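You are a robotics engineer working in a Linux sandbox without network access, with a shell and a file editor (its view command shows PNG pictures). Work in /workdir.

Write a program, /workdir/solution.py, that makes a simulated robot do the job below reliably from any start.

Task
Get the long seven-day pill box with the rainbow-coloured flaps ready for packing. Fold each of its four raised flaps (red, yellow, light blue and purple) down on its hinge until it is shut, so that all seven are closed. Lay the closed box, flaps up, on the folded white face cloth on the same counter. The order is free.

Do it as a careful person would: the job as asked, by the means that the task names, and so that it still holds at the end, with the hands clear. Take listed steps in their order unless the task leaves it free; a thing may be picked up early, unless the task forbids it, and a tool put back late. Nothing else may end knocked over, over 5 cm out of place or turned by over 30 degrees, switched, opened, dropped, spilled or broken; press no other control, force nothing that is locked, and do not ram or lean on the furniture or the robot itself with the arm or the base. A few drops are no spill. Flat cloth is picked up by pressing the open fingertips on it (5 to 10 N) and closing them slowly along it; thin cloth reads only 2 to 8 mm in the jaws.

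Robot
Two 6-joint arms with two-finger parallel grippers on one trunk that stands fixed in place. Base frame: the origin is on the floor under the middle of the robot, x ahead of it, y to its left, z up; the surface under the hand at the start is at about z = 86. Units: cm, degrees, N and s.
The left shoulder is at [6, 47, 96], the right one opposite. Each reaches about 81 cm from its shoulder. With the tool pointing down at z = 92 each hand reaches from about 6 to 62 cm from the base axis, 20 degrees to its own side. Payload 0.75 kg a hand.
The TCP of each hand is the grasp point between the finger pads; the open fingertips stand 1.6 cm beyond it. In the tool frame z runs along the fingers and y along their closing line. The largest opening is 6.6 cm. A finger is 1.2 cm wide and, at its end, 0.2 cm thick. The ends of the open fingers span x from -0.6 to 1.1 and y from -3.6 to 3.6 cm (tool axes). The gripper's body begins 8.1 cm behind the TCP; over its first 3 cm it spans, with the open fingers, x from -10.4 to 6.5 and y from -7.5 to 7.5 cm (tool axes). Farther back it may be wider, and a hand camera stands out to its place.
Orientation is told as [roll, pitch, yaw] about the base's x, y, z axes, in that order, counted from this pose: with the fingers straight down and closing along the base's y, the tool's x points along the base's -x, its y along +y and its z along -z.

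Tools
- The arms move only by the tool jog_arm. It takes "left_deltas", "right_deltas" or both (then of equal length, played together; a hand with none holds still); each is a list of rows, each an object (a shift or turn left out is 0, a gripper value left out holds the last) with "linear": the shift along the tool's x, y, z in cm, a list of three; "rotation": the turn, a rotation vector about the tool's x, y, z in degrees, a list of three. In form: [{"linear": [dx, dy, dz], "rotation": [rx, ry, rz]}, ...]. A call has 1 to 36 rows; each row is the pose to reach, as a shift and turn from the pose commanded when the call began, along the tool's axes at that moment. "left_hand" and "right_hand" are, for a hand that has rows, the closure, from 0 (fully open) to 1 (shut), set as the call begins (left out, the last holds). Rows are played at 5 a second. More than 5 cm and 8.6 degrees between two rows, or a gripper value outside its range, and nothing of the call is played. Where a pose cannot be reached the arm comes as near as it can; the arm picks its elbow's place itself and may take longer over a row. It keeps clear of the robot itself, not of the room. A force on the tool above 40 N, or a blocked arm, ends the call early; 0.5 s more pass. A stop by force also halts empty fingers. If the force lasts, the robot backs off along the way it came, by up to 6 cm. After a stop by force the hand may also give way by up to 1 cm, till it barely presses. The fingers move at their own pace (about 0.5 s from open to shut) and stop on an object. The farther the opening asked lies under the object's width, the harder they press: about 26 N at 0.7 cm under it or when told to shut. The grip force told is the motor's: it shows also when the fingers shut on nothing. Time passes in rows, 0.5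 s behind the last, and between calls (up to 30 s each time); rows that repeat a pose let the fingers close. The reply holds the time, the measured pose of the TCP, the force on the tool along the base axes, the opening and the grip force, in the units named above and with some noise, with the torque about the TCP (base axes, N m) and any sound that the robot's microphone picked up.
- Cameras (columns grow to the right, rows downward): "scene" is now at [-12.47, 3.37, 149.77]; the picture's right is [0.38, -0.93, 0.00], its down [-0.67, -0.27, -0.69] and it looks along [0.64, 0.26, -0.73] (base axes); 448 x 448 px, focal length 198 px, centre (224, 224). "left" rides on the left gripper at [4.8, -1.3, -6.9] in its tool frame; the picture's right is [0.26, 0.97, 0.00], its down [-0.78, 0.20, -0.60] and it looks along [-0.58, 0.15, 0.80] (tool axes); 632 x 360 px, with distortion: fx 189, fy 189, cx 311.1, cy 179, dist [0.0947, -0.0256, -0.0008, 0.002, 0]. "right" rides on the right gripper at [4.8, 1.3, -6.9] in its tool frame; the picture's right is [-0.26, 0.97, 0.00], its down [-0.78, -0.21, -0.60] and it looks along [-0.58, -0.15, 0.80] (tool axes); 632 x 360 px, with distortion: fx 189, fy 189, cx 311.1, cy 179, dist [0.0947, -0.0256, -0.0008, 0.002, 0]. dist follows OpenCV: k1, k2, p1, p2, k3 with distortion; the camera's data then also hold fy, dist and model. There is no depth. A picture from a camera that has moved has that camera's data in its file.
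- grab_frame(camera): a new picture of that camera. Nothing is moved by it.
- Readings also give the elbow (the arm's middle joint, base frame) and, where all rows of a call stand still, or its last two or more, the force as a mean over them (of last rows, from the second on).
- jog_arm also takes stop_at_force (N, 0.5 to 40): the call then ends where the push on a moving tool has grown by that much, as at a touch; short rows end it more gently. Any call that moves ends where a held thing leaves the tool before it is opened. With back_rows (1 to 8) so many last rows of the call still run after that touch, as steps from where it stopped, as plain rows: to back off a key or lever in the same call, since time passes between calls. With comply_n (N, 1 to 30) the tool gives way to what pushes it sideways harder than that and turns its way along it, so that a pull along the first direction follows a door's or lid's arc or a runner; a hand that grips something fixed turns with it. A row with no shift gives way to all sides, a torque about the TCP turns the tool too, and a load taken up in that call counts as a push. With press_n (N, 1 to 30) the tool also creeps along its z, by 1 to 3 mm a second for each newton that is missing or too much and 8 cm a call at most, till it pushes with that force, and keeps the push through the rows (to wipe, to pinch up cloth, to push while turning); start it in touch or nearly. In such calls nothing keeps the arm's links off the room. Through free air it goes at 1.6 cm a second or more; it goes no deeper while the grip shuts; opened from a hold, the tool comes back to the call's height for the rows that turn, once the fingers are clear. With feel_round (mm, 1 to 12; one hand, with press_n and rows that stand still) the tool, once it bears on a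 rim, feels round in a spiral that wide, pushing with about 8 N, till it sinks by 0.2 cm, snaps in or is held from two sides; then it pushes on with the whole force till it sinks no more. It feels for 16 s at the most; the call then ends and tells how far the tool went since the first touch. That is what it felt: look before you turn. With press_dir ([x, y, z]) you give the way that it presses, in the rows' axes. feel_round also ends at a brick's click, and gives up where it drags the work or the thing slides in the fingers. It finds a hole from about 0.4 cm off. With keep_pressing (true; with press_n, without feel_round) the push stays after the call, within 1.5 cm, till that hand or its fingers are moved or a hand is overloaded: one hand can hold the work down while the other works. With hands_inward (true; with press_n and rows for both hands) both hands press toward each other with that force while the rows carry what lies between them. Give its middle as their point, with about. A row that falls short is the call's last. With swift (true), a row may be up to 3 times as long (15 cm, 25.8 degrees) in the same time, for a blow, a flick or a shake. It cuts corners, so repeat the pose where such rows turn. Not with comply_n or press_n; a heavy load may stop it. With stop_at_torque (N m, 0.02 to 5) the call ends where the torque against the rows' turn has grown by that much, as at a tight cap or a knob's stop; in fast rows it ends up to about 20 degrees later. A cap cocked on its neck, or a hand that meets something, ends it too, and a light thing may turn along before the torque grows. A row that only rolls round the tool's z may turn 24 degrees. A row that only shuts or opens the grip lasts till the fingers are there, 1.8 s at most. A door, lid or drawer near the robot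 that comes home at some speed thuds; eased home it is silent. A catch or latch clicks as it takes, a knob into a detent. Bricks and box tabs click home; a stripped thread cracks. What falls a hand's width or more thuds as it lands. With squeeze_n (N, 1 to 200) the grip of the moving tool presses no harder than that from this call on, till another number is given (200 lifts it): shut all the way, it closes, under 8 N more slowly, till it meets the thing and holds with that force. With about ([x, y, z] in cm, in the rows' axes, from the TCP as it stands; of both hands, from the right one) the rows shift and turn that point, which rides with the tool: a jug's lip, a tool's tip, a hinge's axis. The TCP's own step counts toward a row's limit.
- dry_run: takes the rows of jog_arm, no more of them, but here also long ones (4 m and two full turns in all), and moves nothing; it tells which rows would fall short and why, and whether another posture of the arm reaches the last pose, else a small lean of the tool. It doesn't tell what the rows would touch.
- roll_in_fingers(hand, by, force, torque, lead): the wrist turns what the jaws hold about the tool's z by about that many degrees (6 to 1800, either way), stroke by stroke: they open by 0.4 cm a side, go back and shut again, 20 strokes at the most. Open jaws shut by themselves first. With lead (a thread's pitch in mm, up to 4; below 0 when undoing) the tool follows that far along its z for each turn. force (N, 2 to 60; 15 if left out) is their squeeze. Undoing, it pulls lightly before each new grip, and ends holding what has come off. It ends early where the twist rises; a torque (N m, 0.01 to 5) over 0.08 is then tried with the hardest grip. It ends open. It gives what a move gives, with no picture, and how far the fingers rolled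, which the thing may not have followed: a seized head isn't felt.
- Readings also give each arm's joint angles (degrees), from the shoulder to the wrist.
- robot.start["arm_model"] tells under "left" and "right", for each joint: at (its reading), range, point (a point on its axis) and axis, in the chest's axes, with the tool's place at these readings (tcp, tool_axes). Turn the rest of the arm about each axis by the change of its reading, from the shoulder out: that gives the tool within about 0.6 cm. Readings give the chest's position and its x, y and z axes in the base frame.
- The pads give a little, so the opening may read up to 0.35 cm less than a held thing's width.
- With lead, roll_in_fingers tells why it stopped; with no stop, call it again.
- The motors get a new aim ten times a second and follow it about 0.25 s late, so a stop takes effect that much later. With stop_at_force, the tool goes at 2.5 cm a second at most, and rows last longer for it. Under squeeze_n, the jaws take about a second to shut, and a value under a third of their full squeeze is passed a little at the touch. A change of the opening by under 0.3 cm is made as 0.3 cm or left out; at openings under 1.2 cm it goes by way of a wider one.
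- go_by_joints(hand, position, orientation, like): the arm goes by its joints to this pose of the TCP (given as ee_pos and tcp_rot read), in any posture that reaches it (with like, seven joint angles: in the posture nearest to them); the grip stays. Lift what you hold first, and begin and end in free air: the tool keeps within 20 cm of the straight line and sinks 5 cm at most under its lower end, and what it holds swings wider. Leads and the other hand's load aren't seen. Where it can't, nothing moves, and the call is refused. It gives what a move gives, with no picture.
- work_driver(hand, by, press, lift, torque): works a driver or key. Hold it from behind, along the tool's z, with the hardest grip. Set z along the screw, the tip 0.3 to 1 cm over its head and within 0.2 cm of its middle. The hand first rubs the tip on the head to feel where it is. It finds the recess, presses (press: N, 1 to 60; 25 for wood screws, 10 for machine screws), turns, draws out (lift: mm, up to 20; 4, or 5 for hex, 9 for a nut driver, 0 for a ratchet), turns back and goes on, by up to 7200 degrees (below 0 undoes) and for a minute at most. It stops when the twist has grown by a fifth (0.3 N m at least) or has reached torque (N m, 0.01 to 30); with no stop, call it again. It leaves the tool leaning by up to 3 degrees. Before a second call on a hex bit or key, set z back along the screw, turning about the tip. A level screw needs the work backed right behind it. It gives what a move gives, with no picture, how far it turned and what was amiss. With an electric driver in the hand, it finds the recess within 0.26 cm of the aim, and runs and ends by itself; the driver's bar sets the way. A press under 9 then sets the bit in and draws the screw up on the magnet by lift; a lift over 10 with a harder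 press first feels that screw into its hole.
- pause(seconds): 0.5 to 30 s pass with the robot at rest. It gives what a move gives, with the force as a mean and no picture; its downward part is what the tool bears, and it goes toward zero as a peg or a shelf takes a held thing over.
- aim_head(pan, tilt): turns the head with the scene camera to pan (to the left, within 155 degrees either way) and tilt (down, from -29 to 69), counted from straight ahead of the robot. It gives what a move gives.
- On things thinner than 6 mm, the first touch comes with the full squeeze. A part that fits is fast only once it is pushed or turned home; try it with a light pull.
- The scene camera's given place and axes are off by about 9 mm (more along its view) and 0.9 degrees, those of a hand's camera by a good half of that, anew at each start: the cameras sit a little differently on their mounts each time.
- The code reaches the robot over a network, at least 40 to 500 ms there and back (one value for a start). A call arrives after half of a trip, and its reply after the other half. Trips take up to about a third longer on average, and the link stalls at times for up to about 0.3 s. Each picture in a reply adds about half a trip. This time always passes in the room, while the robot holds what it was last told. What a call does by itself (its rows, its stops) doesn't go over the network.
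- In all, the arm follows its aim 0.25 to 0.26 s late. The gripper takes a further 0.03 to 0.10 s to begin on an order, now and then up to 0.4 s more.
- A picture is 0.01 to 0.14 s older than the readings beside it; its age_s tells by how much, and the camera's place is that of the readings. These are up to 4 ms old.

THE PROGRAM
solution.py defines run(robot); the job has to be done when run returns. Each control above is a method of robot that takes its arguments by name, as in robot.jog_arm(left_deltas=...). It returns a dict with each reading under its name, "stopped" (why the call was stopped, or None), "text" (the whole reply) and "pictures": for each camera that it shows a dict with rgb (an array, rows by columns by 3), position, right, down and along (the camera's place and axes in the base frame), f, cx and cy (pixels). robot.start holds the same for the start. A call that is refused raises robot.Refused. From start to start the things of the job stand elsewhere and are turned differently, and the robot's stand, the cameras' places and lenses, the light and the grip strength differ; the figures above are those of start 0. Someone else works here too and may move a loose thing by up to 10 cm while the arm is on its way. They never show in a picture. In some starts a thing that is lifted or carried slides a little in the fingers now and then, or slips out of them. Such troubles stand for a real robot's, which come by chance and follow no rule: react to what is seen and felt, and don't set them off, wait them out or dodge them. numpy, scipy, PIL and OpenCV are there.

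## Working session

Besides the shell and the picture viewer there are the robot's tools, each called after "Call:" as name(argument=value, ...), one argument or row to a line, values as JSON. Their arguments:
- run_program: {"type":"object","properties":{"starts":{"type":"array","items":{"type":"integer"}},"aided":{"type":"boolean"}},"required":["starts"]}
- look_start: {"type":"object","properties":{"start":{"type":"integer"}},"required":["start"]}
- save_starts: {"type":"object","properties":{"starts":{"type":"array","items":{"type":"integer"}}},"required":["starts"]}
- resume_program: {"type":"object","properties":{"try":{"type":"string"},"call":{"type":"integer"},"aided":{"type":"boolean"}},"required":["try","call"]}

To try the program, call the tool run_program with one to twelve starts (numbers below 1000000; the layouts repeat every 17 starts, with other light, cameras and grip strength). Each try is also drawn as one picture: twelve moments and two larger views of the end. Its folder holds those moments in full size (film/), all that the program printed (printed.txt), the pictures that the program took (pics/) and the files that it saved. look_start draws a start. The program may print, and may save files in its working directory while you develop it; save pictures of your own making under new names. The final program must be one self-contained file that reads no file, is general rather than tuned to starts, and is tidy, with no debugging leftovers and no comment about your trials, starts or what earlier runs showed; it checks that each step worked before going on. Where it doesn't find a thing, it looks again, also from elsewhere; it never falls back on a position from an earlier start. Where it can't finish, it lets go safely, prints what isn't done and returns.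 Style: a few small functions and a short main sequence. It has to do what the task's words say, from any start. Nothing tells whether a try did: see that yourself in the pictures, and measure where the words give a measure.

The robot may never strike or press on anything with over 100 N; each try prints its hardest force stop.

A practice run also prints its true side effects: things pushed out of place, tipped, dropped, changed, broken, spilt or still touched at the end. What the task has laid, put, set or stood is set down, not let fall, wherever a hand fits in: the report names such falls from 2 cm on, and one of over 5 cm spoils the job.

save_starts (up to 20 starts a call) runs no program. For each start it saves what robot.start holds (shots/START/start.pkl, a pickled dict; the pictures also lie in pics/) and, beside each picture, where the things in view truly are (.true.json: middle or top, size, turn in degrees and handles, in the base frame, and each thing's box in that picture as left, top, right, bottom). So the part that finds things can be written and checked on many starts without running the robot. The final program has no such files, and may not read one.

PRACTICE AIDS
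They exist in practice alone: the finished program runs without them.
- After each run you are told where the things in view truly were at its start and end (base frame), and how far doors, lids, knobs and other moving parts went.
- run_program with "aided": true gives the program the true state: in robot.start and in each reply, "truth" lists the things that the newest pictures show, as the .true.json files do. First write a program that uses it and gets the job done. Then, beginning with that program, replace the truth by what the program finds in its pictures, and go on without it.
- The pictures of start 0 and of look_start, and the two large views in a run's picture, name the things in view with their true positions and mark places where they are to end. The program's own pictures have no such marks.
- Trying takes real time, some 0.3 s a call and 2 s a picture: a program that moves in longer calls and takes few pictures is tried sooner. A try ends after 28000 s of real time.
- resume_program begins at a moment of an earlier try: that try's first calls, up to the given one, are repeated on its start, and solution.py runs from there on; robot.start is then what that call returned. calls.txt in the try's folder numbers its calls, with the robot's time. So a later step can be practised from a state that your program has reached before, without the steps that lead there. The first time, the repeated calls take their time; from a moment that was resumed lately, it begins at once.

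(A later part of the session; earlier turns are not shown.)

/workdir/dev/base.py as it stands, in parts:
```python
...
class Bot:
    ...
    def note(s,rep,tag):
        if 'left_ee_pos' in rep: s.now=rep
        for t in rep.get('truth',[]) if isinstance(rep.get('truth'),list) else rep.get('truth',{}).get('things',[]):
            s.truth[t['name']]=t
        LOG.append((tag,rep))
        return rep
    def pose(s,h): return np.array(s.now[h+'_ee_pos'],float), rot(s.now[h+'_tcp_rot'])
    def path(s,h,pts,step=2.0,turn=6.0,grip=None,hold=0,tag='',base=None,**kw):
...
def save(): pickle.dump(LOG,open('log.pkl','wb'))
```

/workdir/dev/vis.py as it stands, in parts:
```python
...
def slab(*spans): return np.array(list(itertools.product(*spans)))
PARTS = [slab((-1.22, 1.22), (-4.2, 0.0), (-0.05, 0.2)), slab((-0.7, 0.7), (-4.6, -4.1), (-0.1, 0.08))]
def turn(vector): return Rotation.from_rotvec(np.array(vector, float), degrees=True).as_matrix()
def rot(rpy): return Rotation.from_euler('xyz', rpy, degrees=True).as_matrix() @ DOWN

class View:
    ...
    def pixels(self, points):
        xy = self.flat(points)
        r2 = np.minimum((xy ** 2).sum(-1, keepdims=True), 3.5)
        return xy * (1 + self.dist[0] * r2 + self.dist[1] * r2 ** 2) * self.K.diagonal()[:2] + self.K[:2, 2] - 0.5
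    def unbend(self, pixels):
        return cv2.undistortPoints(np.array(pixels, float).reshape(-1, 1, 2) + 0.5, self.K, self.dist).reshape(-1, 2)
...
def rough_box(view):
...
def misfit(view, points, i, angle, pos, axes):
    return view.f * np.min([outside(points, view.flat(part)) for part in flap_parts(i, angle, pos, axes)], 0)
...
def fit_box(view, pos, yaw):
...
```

View /tmp/a.png

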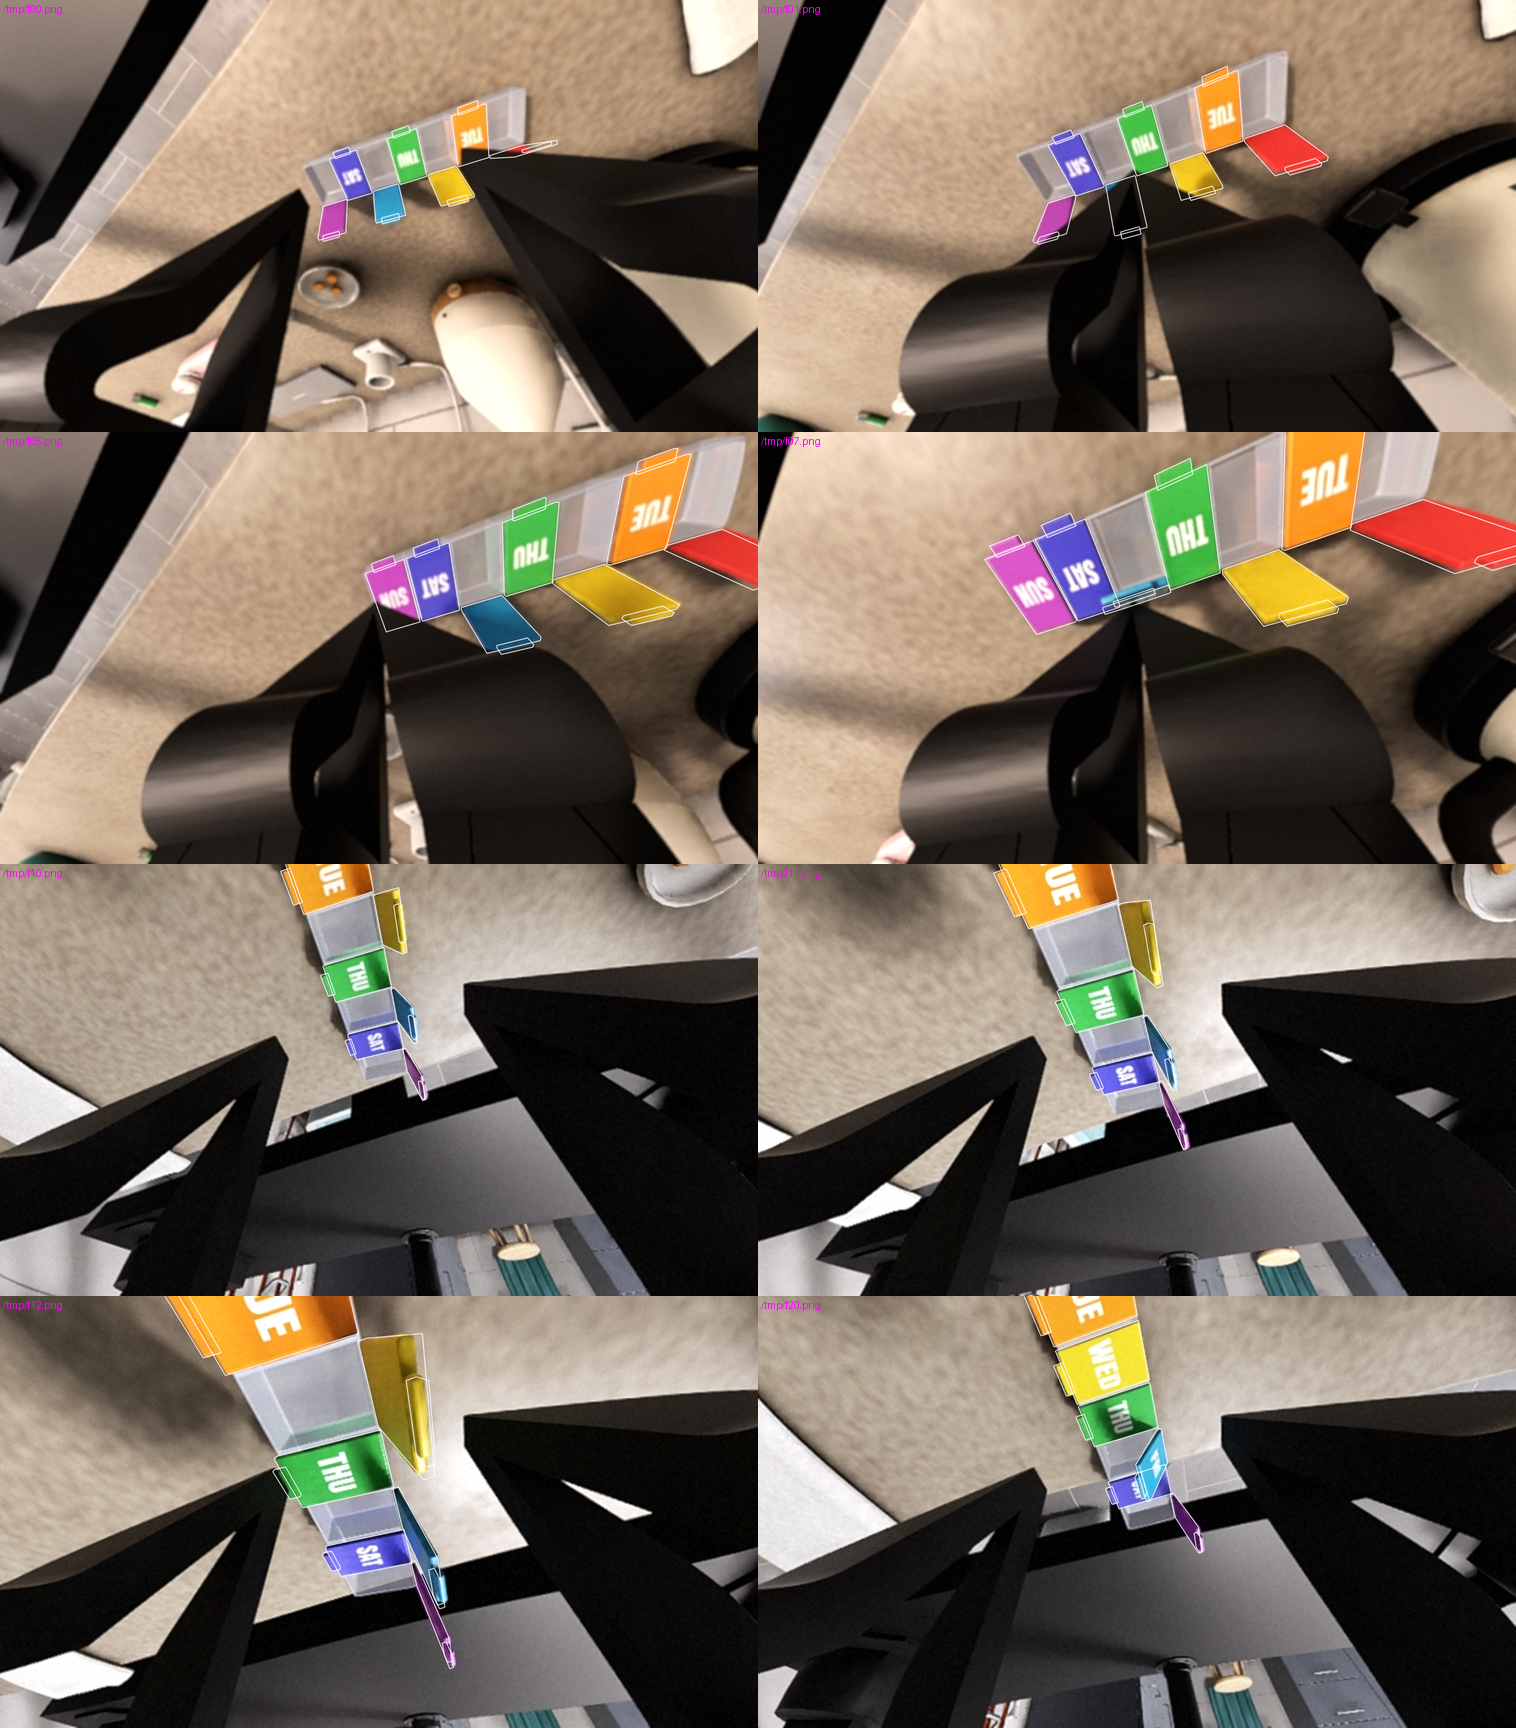

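```bash
cd /workdir; cat > dev/t2.py <<'E'
import sys,pickle,json,time; sys.path.insert(0,'/workdir/dev')
import vis
from vis import *
np.set_printoptions(precision=3,suppress=True,linewidth=200)
names=['Monday','Tuesday','Wednesday','Thursday','Friday','Saturday','Sunday']
data=[]
for run,use in [('002_start4',[1,3,5,6,7,9]),('003_start3',[0,1,2,3,4,9,10])]:
    L=pickle.load(open(f'runs/{run}/log.pkl','rb')); T={};k=-1
    for tag,r in L:
        for t in r.get('truth',[]): T[t['name']]=t
        if tag=='grab' and 'right' in r['pictures']:
            k+=1
            if k not in use: continue
            v=View(r['pictures']['right']); sc,p,y=rough_box(v); x,pose,good,near=fit_box(v,p,y)
            data.append((v,x[:6],[T[n+' lid of the pill box']['now'] for n in names],near))
def res(z):
    hw,y0,y1,z0,z1,tw,t1,tz0,tz1,g=z[:10]
    vis.PARTS[:]=[slab((-hw,hw),(y0,y1),(z0,z1)),slab((-tw,tw),(t1,-4.1),(tz0,tz1))]
    out=[]
    for j,(v,_,ang,near) in enumerate(data):
        x=z[10+6*j:16+6*j]; pose=(x[:3], turn([x[4], x[5], 0]) @ turn([0, 0, x[3]]))
        out+= [misfit(v,e,i,ang[i],*pose)+g for i,e in enumerate(near)]
    return np.concatenate(out)
z=np.r_[1.22,-4.2,0,-0.05,0.2,0.7,-4.6,-0.1,0.08,0.5,np.concatenate([d[1] for d in data])]
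s=least_squares(res,z,loss='cauchy',f_scale=0.7,max_nfev=25)
print(s.x[:10]); print(s.x[10:].reshape(-1,6)); print(np.median(np.abs(res(s.x))))
E
python3 dev/t2.py
python3 - <<'E'
import sys,pickle; sys.path.insert(0,'/workdir/dev')
from vis import *
tiles=[]
for s in range(0,17,2):
    d=pickle.load(open(f'/workdir/shots/{s}/start.pkl','rb')); row=[]
    for h in ('left','right'):
        v=View(d['pictures'][h]); p=np.array(d[h+'_ee_pos']); R=rot(d[h+'_tcp_rot'])
        im=cv2.resize(v.rgb,None,fx=3,fy=3,interpolation=cv2.INTER_CUBIC)
        for y in (-3.3,3.3):
            for x in (-0.6,0.6):
                uv=v.pixels(p+R@[x,y,1.55]); cv2.circle(im,tuple(int(a) for a in (uv+0.5)*3),3,(255,0,0) if x>0 else (0,255,0),-1)
                if s==0: print(h,x,y,uv)
        row.append(im[270:540,600:1290])
    tiles.append(np.hstack(row))
cv2.imwrite('/tmp/a.png',cv2.resize(np.vstack(tiles),None,fx=0.65,fy=0.65,interpolation=cv2.INTER_AREA)[...,::-1])
E
```

```text
[ 1.205 -4.203  0.048 -0.007  0.245  0.699 -4.562  0.213  0.036  0.788]
[[  39.207   -7.063   85.954 -106.372   -1.292   -4.316]
 [  38.225   -6.989   85.566 -105.632   -2.485   -3.582]
 [  38.58    -6.689   85.799 -106.384   -2.33    -3.052]
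 [  38.726   -7.249   85.487 -106.852   -2.891   -3.894]
 [  38.651   -6.91    85.671 -106.377   -2.283   -2.981]
 [  38.967   -6.532   85.873 -106.731   -1.766   -3.297]
 [  41.852  -12.85    87.013  169.245    0.748   -2.1  ]
 [  41.731  -12.936   86.992  169.323    0.977   -1.766]
 [  41.581  -13.037   86.992  169.559    0.687   -1.435]
 [  41.58   -13.055   86.929  169.379    0.813   -1.441]
 [  41.478  -13.106   86.926  169.415    0.675   -1.483]
 [  35.016   -2.014   86.918 -179.535    1.449   -0.953]
 [  35.301   -1.707   86.928 -179.496    1.509   -1.971]]
0.4094603896081966
left -0.6 -3.3 [242.91655793 150.89960318]
left 0.6 -3.3 [244.03126074 128.30312236]
left -0.6 3.3 [365.30609017 178.0961309 ]
left 0.6 3.3 [375.33120648 159.93734277]
right -0.6 -3.3 [258.09838088 177.57853527]
right 0.6 -3.3 [248.32875139 159.58262778]
right -0.6 3.3 [379.37736952 150.34786788]
right 0.6 3.3 [378.3525115  127.98603456]
```

View /tmp/a.png

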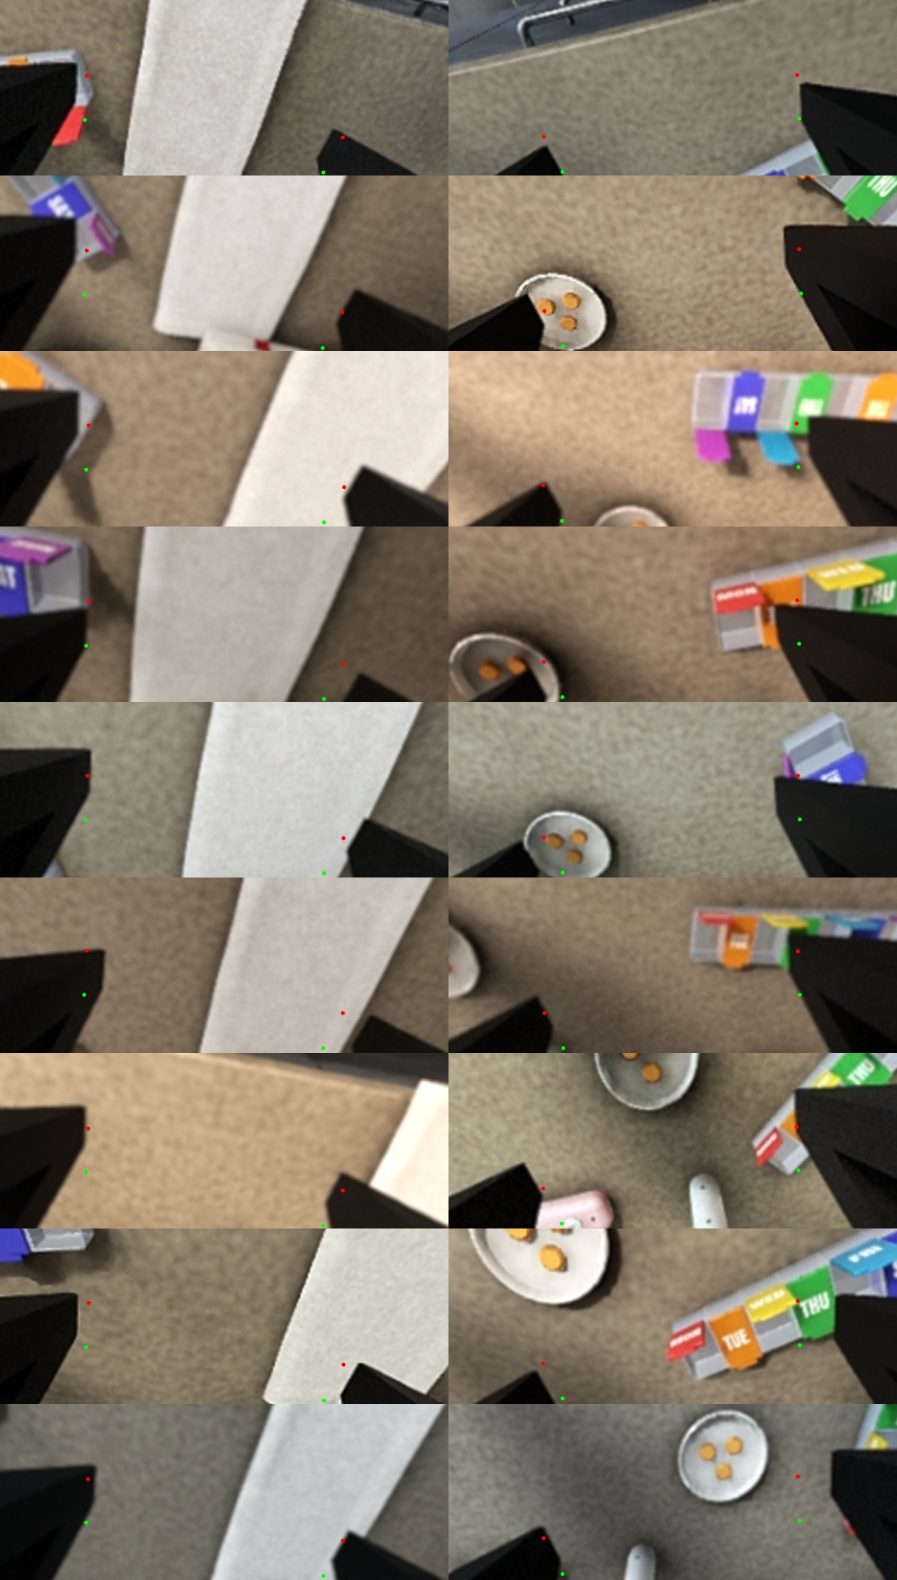

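```bash
cd /workdir; cat > dev/t3.py <<'E'
import sys,pickle; sys.path.insert(0,'/workdir/dev')
from vis import *
np.set_printoptions(precision=2,suppress=True,linewidth=200)
def corner(view,point,inward):
    u,v=np.round(view.pixels(point)).astype(int); n=36
    patch=cv2.GaussianBlur(view.rgb[v-n:v+n,u-n:u+n].max(2).astype(np.float32),(0,0),0.8)
    lo,hi=np.percentile(patch,[4,55])
    _,lab=cv2.connectedComponents((patch<lo+0.45*(hi-lo)).astype(np.uint8))
    finger=lab[-4, 8 if inward>0 else -8]
    ys,xs=np.nonzero(lab==finger)
    k=np.argmax(inward*0.6*xs-0.8*ys)
    return np.array([xs[k]+u-n,ys[k]+v-n])
def shift(view,p,R,C=(0.7,3.3,1.55)):
    A=[];b=[]
    for side in (-1,1):
        P=p+R@[C[0],side*C[1],C[2]]
        ray=view.axes@np.r_[view.unbend(corner(view,P,-side))[0],1]; ray/=np.linalg.norm(ray)
        M=np.eye(3)-np.outer(ray,ray); A.append(M); b.append(M@(P-view.origin))
    A=np.vstack(A);b=np.concatenate(b); d=np.linalg.lstsq(A,b,rcond=None)[0]
    return R.T@d, np.linalg.norm(A@d-b)
if __name__=='__main__':
  acc={'left':[],'right':[]}
  for s in range(17):
    d=pickle.load(open(f'/workdir/shots/{s}/start.pkl','rb')); o=''
    for h in ('left','right'):
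        v=View(d['pictures'][h]); p=np.array(d[h+'_ee_pos']); R=rot(d[h+'_tcp_rot'])
        x,e=shift(v,p,R); acc[h].append(np.r_[x,e]); o+=f' {h} {x} {e:.2f}'
    print(s,o)
  for h in acc: print(h,np.median(acc[h],0),np.mean(acc[h],0),np.std(acc[h],0))
  for run,use in [('002_start4',[0]),('003_start3',[0,1,2,3,4,9,10])]:
    L=pickle.load(open(f'runs/{run}/log.pkl','rb')); k=-1
    for tag,r in L:
        if 'clock' in r: now=r
        if tag=='grab' and 'right' in r['pictures']:
            k+=1
            if k in use: print(run,k,shift(View(r['pictures']['right']),np.array(now['right_ee_pos']),rot(now['right_tcp_rot'])))
E
python3 dev/t3.py
```

```text
0  left [ 0.01  0.3  -0.09] 0.06 right [ 0.3  -0.05  0.21] 0.02
1  left [-0.91  0.73  1.52] 0.58 right [-0.33 -0.35  0.11] 0.01
2  left [-0.7   0.2   0.44] 0.02 right [ 1.01 -0.51 -3.28] 0.22
3  left [-0.47 -0.21  0.03] 0.04 right [-1.13  1.16 -1.05] 0.79
4  left [-0.76  0.13  0.55] 0.06 right [-0.06 -0.21  0.29] 0.01
5  left [-1.2  -0.41  1.35] 1.02 right [ 0.15  0.72 -0.64] 0.02
6  left [ 1.47  0.46 -0.87] 0.94 right [ 0.19  0.47 -0.  ] 0.05
7  left [-0.33  0.14 -0.26] 0.06 right [0.08 0.75 1.33] 0.00
8  left [-1.47 -0.1   0.74] 0.92 right [-0.08  0.53  0.24] 0.04
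9  left [-0.11 -0.55 -0.2 ] 0.02 right [ 0.07  0.12 -0.07] 0.05
10  left [-1.32 -0.34  0.81] 1.25 right [-0.31  0.06 -0.15] 0.06
11  left [ 0.63  0.07 -0.82] 0.01 right [-0.5  -0.16  0.24] 0.03
12  left [-0.28  0.22 -0.14] 0.05 right [-0.79  0.03  0.24] 0.06
13  left [ 0.05 -0.32 -0.02] 0.02 right [-0.31 -0.47  0.72] 0.07
14  left [-0.43  0.11  0.86] 0.01 right [-0.41 -0.43  1.36] 0.03
15  left [0.06 0.4  0.37] 0.03 right [ 0.39 -0.69 -1.17] 1.03
16  left [-1.51 -0.21  1.09] 1.10 right [-0.53  0.86 -1.52] 1.46
left [-0.43  0.11  0.37  0.06] [-0.43  0.04  0.31  0.36] [0.75 0.33 0.68 0.46]
right [-0.08  0.03  0.11  0.05] [-0.13  0.11 -0.18  0.23] [0.48 0.53 1.08 0.42]
002_start4 0 (array([-0.11, -0.27,  0.29]), np.float64(0.005715207848722872))
003_start3 0 (array([-1.42,  0.  ,  0.97]), np.float64(0.06597882921311568))
003_start3 1 (array([-1.1 ,  1.17, -1.09]), np.float64(0.8038897113797662))
003_start3 2 (array([-0.95,  1.1 , -1.41]), np.float64(0.8704805673062117))
003_start3 3 (array([-1.1 ,  1.17, -1.12]), np.float64(0.7778153286696069))
003_start3 4 (array([-0.26, -1.73, -0.52]), np.float64(0.6939972112702127))
003_start3 9 (array([-1.07,  1.14, -1.34]), np.float64(0.7722554607106947))
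003_start3 10 (array([-0.21, -0.06, -0.19]), np.float64(3.0145650244814344))
```

```bash
cd /workdir; python3 - <<'E'
import re
s=open('dev/t3.py').read()
s=s.replace("""    _,lab=cv2.connectedComponents((patch<lo+0.45*(hi-lo)).astype(np.uint8))
    finger=lab[-4, 8 if inward>0 else -8]
    ys,xs=np.nonzero(lab==finger)
""","""    _,lab,st,_=cv2.connectedComponentsWithStats((patch<lo+0.45*(hi-lo)).astype(np.uint8))
    ys,xs=np.nonzero(lab==1+st[1:,4].argmax())
""").replace("n=36","n=45").replace("[4,55]","[4,65]").replace("C=(0.7,3.3,1.55)","C=(0.85,3.3,1.4)")
s=s.replace("    return np.array([xs[k]+u-n","    t=view.rgb[v-n:v+n,u-n:u+n].copy(); t[lab==1+st[1:,4].argmax(),2]=120; cv2.circle(t,(int(xs[k]),int(ys[k])),2,(255,0,0),-1); TILES.append(t)\n    return np.array([xs[k]+u-n").replace("def corner","TILES=[]\ndef corner")
s+="""  TILES+=[TILES[0]*0]*(-len(TILES)%12)
  cv2.imwrite('/tmp/a.png',np.vstack([np.hstack(TILES[i:i+12]) for i in range(0,len(TILES),12)])[...,::-1])
"""
open('dev/t3.py','w').write(s)
E
python3 dev/t3.py
```

```text
0  left [ 0.16  0.3  -0.24] 0.06 right [ 0.45 -0.05  0.06] 0.02
1  left [-0.26  1.71  0.9 ] 1.86 right [-0.23 -0.34 -0.01] 0.03
2  left [-0.59  0.22  0.34] 0.00 right [ 1.22 -0.54 -3.55] 0.24
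3  left [-0.32 -0.21 -0.12] 0.04 right [-1.18 -0.05  0.85] 0.06
4  left [-0.61  0.13  0.4 ] 0.06 right [ 0.12 -0.23  0.08] 0.02
5  left [-1.66 -0.32  1.67] 1.56 right [ 0.3   0.72 -0.79] 0.02
6  left [ 0.48  0.56 -0.27] 1.74 right [ 0.33  0.46 -0.18] 0.01
7  left [-0.18  0.14 -0.41] 0.06 right [0.28 0.74 1.16] 0.04
8  left [-1.57 -0.06  0.73] 1.19 right [0.1  0.52 0.03] 0.04
9  left [ 0.04 -0.55 -0.35] 0.02 right [ 0.22  0.12 -0.22] 0.05
10  left [-1.46 -0.3   0.91] 1.51 right [-0.17  0.05 -0.33] 0.02
11  left [ 0.91  0.01 -1.19] 0.00 right [-0.35 -0.16  0.09] 0.03
12  left [-0.13  0.22 -0.29] 0.05 right [-0.64  0.03  0.09] 0.06
13  left [ 0.2  -0.32 -0.17] 0.02 right [-0.16 -0.47  0.57] 0.07
14  left [-0.28  0.11  0.71] 0.01 right [-0.26 -0.43  1.21] 0.03
15  left [0.21 0.4  0.22] 0.03 right [ 0.39 -0.66 -1.14] 1.11
16  left [-1.65 -0.19  1.18] 1.36 right [-0.44 -0.49  0.66] 0.03
left [-0.26  0.11  0.22  0.06] [-0.39  0.11  0.24  0.56] [0.75 0.49 0.69 0.73]
right [ 0.1  -0.05  0.06  0.03] [-0.   -0.04 -0.08  0.11] [0.51 0.43 1.05 0.25]
002_start4 0 (array([ 0.04, -0.27,  0.14]), np.float64(0.00571520784872706))
003_start3 0 (array([-1.27,  0.  ,  0.82]), np.float64(0.0659788292131157))
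003_start3 1 (array([-1.16, -0.08,  0.87]), np.float64(0.059868877333948516))
003_start3 2 (array([-1.06, -0.16,  0.63]), np.float64(0.11718960252472471))
003_start3 3 (array([-1.64, -0.37,  1.33]), np.float64(0.4332582294151593))
003_start3 4 (array([-0.4 , -1.97, -0.73]), np.float64(1.085612803646575))
003_start3 9 (array([ 0.83, -1.48, -3.28]), np.float64(0.8048653881574519))
003_start3 10 (array([ 0.36, -1.02, -0.2 ]), np.float64(1.7709409950007478))
```

View /tmp/a.png

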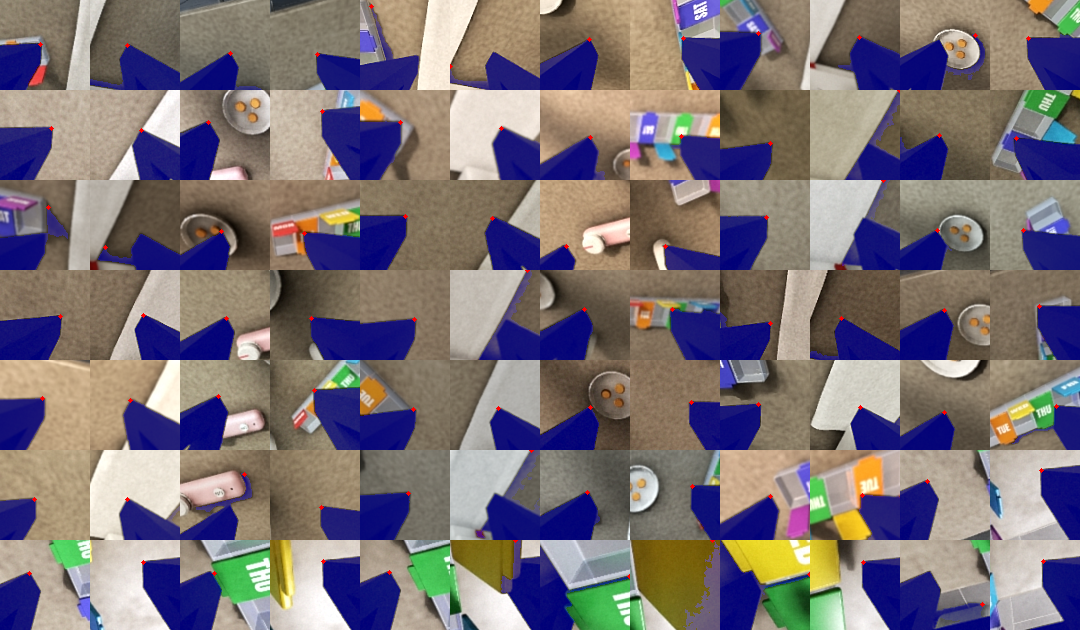

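```bash
cd /workdir; cat > dev/t4.py <<'E'
import sys,pickle; sys.path.insert(0,'/workdir/dev')
from vis import *
np.set_printoptions(precision=2,suppress=True,linewidth=200)
# fingertip outline (tool frame), three edges
OUT=np.array([[1.55,4.05,-0.6],[0.85,3.3,1.45],[-0.35,3.3,1.45],[-1.1,3.3,-0.6]])
def corner(view,p,R,side,OUT=OUT,n=40):
    light=np.log(np.clip(cv2.GaussianBlur(view.rgb.max(2).astype(np.float32),(0,0),0.7),15,120))
    line=view.pixels(p+(OUT*[1,side,1])@R.T)
    score=0
    for a,b in zip(line,line[1:]):
        normal=side*np.array([a[1]-b[1],b[0]-a[0]])/np.linalg.norm(b-a)
        for q in np.linspace(a,b,12):
            out,ins=(cv2.getRectSubPix(light,(2*n+1,2*n+1),tuple(q+s*normal)) for s in (1.5,-1.5))
            score=score+np.tanh(1.5*(out-ins))/36
    dv,du=np.unravel_index(score.argmax(),score.shape)
    d=np.array([du-n,dv-n])
    u,v=np.round(line[1]).astype(int); t=cv2.resize(view.rgb[v-55:v+65,u-60:u+60],None,fx=1,fy=1)
    cv2.polylines(t,[np.round((line+d-[u-60,v-55])*16).astype(np.int32)],False,(255,0,0),1,cv2.LINE_AA,4); TILES.append(t)
    return line[1]+d,score.max()
TILES=[]
def shift(view,p,R):
    A=[];b=[];sc=[]
    for side in (-1,1):
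        P=p+R@(OUT[1]*[1,side,1]); uv,s=corner(view,p,R,side); sc.append(s)
        ray=view.axes@np.r_[view.unbend(uv)[0],1]; ray/=np.linalg.norm(ray)
        M=np.eye(3)-np.outer(ray,ray); A.append(M); b.append(M@(P-view.origin))
    A=np.vstack(A);b=np.concatenate(b); d=np.linalg.lstsq(A,b,rcond=None)[0]
    return R.T@d, np.linalg.norm(A@d-b), np.array(sc)
if __name__=='__main__':
  acc={'left':[],'right':[]}
  for s in range(17):
    d=pickle.load(open(f'/workdir/shots/{s}/start.pkl','rb')); o=''
    for h in ('left','right'):
        v=View(d['pictures'][h]); p=np.array(d[h+'_ee_pos']); R=rot(d[h+'_tcp_rot'])
        x,e,sc=shift(v,p,R); acc[h].append(np.r_[x,e]); o+=f' {h} {x} {e:.2f} {sc}'
    print(s,o)
  for h in acc: print(h,np.median(acc[h],0),np.mean(acc[h],0),np.std(acc[h],0))
  for run,use in [('002_start4',[0]),('003_start3',[0,1,2,3,4,9,10])]:
    L=pickle.load(open(f'runs/{run}/log.pkl','rb')); k=-1
    for tag,r in L:
        if 'clock' in r: now=r
        if tag=='grab' and 'right' in r['pictures']:
            k+=1
            if k in use: print(run,k,shift(View(r['pictures']['right']),np.array(now['right_ee_pos']),rot(now['right_tcp_rot'])))
  TILES+=[TILES[0]*0]*(-len(TILES)%12)
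  cv2.imwrite('/tmp/a.png',np.vstack([np.hstack(TILES[i:i+12]) for i in range(0,len(TILES),12)])[...,::-1])
E
python3 dev/t4.py | tail -14
```

```text
13  left [ 0.05 -0.45  0.56] 0.16 [0.59 0.55] right [-0.15 -0.41  0.67] 0.03 [0.54 0.67]
14  left [-0.21  0.07  0.83] 0.01 [0.66 0.57] right [-0.22 -0.39  1.27] 0.02 [0.62 0.61]
15  left [-0.01  0.34  0.4 ] 0.23 [0.5  0.51] right [ 0.18 -0.12  0.52] 0.34 [0.67 0.46]
16  left [ 0.07 -0.06 -0.05] 0.09 [0.65 0.57] right [-0.39 -0.49  0.73] 0.04 [0.65 0.68]
left [-0.04 -0.06  0.42  0.07] [-0.12 -0.11  0.32  0.1 ] [0.27 0.27 0.37 0.1 ]
right [-0.15 -0.02  0.23  0.04] [-0.2   0.05  0.35  0.12] [0.34 0.35 0.49 0.13]
002_start4 0 (array([-0.05, -0.11,  0.81]), np.float64(0.18619144970602355), array([0.57, 0.48], dtype=float32))
003_start3 0 (array([-1.31, -0.02,  0.92]), np.float64(0.06575432360561922), array([0.78, 0.8 ], dtype=float32))
003_start3 1 (array([-1.18, -0.08,  1.  ]), np.float64(0.07603849920721296), array([0.75, 0.8 ], dtype=float32))
003_start3 2 (array([-1.19, -0.11,  0.88]), np.float64(0.0515216789624168), array([0.77, 0.79], dtype=float32))
003_start3 3 (array([-1.2 , -0.23,  1.25]), np.float64(0.09154252792894615), array([0.79, 0.56], dtype=float32))
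003_start3 4 (array([-0.18,  1.18,  0.86]), np.float64(1.601954846459071), array([0.57, 0.11], dtype=float32))
003_start3 9 (array([-1.19, -0.09,  0.84]), np.float64(0.007344274361628245), array([0.64, 0.78], dtype=float32))
003_start3 10 (array([-1.19, -0.09,  0.86]), np.float64(0.058213133281413025), array([0.86, 0.77], dtype=float32))
```

View /tmp/a.png

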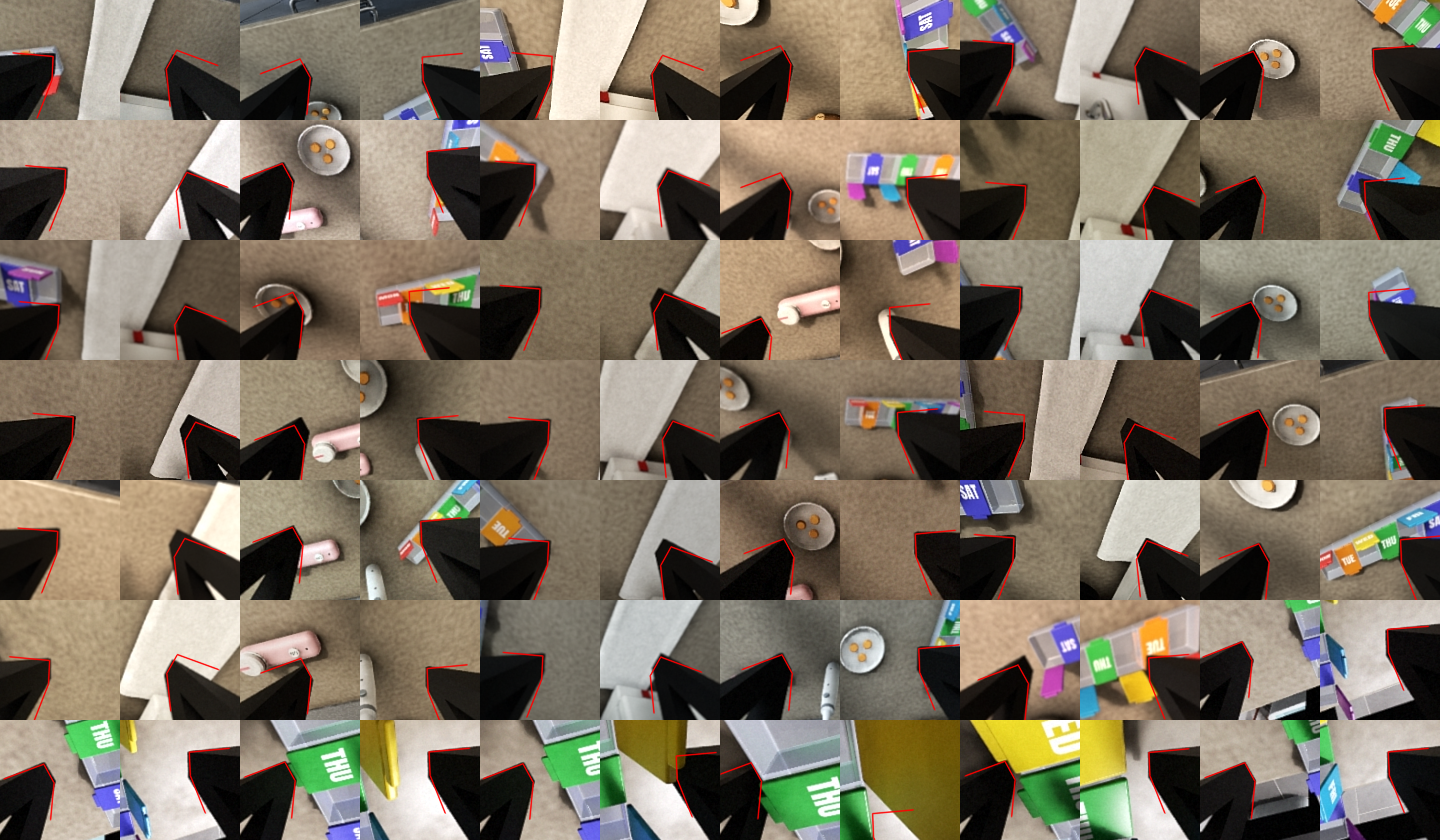

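```bash
cd /workdir; cat > dev/t5.py <<'E'
import sys,pickle,time; sys.path.insert(0,'/workdir/dev')
from vis import *
from scipy.optimize import minimize
np.set_printoptions(precision=2,suppress=True,linewidth=200)
OUT=np.array([[1.4,4.05,-0.6],[0.85,3.3,1.45],[-0.35,3.3,1.45],[-1.4,3.3,-0.6]])
def light(view): return np.log(np.clip(cv2.GaussianBlur(view.rgb.max(2).astype(np.float32),(0,0),1.0),15,120))
def score(view,L,p,R,shifts,gap,OUT):
    total=0
    for side in (-1,1):
        line=view.pixels(p+(OUT*[1,side,1]-shifts[:,None])@R.T)
        along=np.diff(line,axis=1)
        normal=side*gap*along[...,::-1]*[-1,1]/np.linalg.norm(along,axis=2,keepdims=True)
        for t in np.linspace(0.05,0.95,10):
            out,ins=(cv2.remap(L,(line[:,:-1]+t*along+n).astype(np.float32),None,cv2.INTER_LINEAR) for n in (normal,-normal))
            total=total+np.tanh(out-ins).mean(1)/20
    return total
def shift(view,L,p,R,OUT):
    best=np.zeros(3)
    for step,gap in ((0.2,3),(0.04,1.5)):
        sh=best+step*slab(*[range(-9,10)]*3); sc=score(view,L,p,R,sh,gap,OUT); best=sh[sc.argmax()]
    return best,sc.max()
D=[]
for s in range(17):
    d=pickle.load(open(f'/workdir/shots/{s}/start.pkl','rb'))
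    for h in ('left','right'):
        v=View(d['pictures'][h]); D.append((v,light(v),np.array(d[h+'_ee_pos']),rot(d[h+'_tcp_rot'])))
for it in range(4):
    S=[shift(*d,OUT) for d in D]; X=np.array([s[0] for s in S])
    print(np.mean([s[1] for s in S]),X.mean(0),X.std(0),X[::2].mean(0),X[1::2].mean(0))
    def make(z): return np.array([[z[0],z[1],OUT[0,2]],OUT[1],[z[2],3.3,z[3]],[z[4],z[5],OUT[3,2]]])
    f=lambda z:-np.mean([score(*d,x[None],1.5,make(z))[0] for d,x in zip(D,X)])
    z0=np.r_[OUT[0,:2],OUT[2,0],OUT[2,2],OUT[3,:2]]
    r=minimize(f,z0,method='Nelder-Mead',options=dict(maxfev=250,initial_simplex=np.vstack([z0,z0+0.15*np.eye(6)])))
    OUT=make(r.x); m=X.mean(0); OUT[:,[0,2]]-=m[[0,2]]; print(-r.fun,OUT.tolist())
t=time.time();S=[shift(*d,OUT) for d in D]; print((time.time()-t)/34)
for k in range(17): print(k,S[2*k][0],round(S[2*k][1],2),S[2*k+1][0],round(S[2*k+1][1],2))
E
python3 dev/t5.py
```

```text
0.5395948 [-0.05 -0.02  0.18] [0.39 0.34 0.52] [-0.02 -0.08  0.07] [-0.08  0.03  0.28]
0.81622314453125 [[1.391629355487154, 4.17882107477495, -0.7752941176470588], [0.9017647058823529, 3.3, 1.2747058823529411], [-0.03402395309700777, 3.3, 1.32568556180379], [-0.6943444608646959, 3.442891411013613, -0.7752941176470588]]
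0.83286786 [ 0.01 -0.03 -0.03] [0.41 0.35 0.53] [ 0.03 -0.1  -0.12] [-0.01  0.04  0.05]
0.8337587714195251 [[1.3699311461281864, 4.205843906540581, -0.7411764705882352], [0.8923529411764706, 3.3, 1.3088235294117647], [-0.049511437674754695, 3.3, 1.3411893657556382], [-0.7269154474726142, 3.456236685286642, -0.7411764705882352]]
0.83383054 [-0.   -0.03 -0.  ] [0.4  0.35 0.52] [ 0.02 -0.1  -0.09] [-0.03  0.04  0.08]
0.834120512008667 [[1.3695605113202884, 4.203664300948324, -0.736470588235294], [0.8935294117647059, 3.3, 1.3135294117647058], [-0.05067332157064905, 3.3, 1.326386486967227], [-0.7238225456750542, 3.457628928882416, -0.736470588235294]]
0.83425087 [-0.   -0.03 -0.01] [0.4  0.35 0.52] [ 0.02 -0.1  -0.09] [-0.02  0.04  0.08]
0.8344870209693909 [[1.365176083292953, 4.20505862684864, -0.7294117647058822], [0.8935294117647059, 3.3, 1.3205882352941176], [-0.05244157229070568, 3.3, 1.3240068781819812], [-0.7170453537205981, 3.4556244424041163, -0.7294117647058822]]
0.03232988890479593
0 [ 0.2   0.32 -0.36] 0.85 [ 0.52 -0.04 -0.08] 0.9
1 [ 0.76 -0.44 -0.76] 0.77 [-0.12 -0.32 -0.12] 0.77
2 [-0.52  0.16  0.2 ] 0.85 [-0.24  0.24 -0.32] 0.82
3 [-0.28 -0.2  -0.16] 0.77 [-1.12 -0.08  0.72] 0.77
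4 [-0.6   0.12  0.44] 0.8 [ 0.16 -0.24  0.04] 0.78
5 [ 0.04 -0.44  0.6 ] 0.84 [ 0.4   0.76 -1.04] 0.85
6 [ 0.12 -0.12  0.56] 0.83 [ 0.36  0.44 -0.24] 0.78
7 [-0.16  0.08 -0.48] 0.88 [0.24 0.76 1.12] 0.8
8 [-0.44 -0.12  0.12] 0.85 [ 0.2   0.52 -0.08] 0.84
9 [ 0.08 -0.6  -0.44] 0.92 [ 0.24  0.12 -0.28] 0.87
10 [ 0.   -0.48  0.2 ] 0.82 [-0.04  0.12 -0.48] 0.82
11 [ 0.92  0.   -1.28] 0.87 [-0.28 -0.12 -0.08] 0.91
12 [-0.08  0.16 -0.32] 0.8 [-0.6   0.    0.04] 0.8
13 [ 0.28 -0.4  -0.32] 0.9 [-0.08 -0.48  0.44] 0.81
14 [-0.2   0.04  0.56] 0.89 [-0.16 -0.4   1.  ] 0.84
15 [0.24 0.36 0.16] 0.78 [ 0.48 -0.12  0.28] 0.85
16 [ 0.04 -0.08 -0.28] 0.86 [-0.36 -0.52  0.48] 0.88
```

```bash
cd /workdir; cat > dev/e3.py <<'E'
def run(robot):
    try: main(robot)
    finally: save()
def main(robot):
    b=Bot(robot)
    G=lambda c: b.note(robot.grab_frame(camera=c),'grab')
    for h,s in (('left',1),('right',-1)):
        p,R=b.pose(h)
        b.path(h,[((20,p[1],p[2]),R),((20,36*s,104),rot([0,0,0]))],tag='park',step=3.5)
    b.note(robot.aim_head(pan=0,tilt=50),'head'); G('scene')
E
cat dev/base.py dev/e3.py > solution.py
```

```text
(no output)
```

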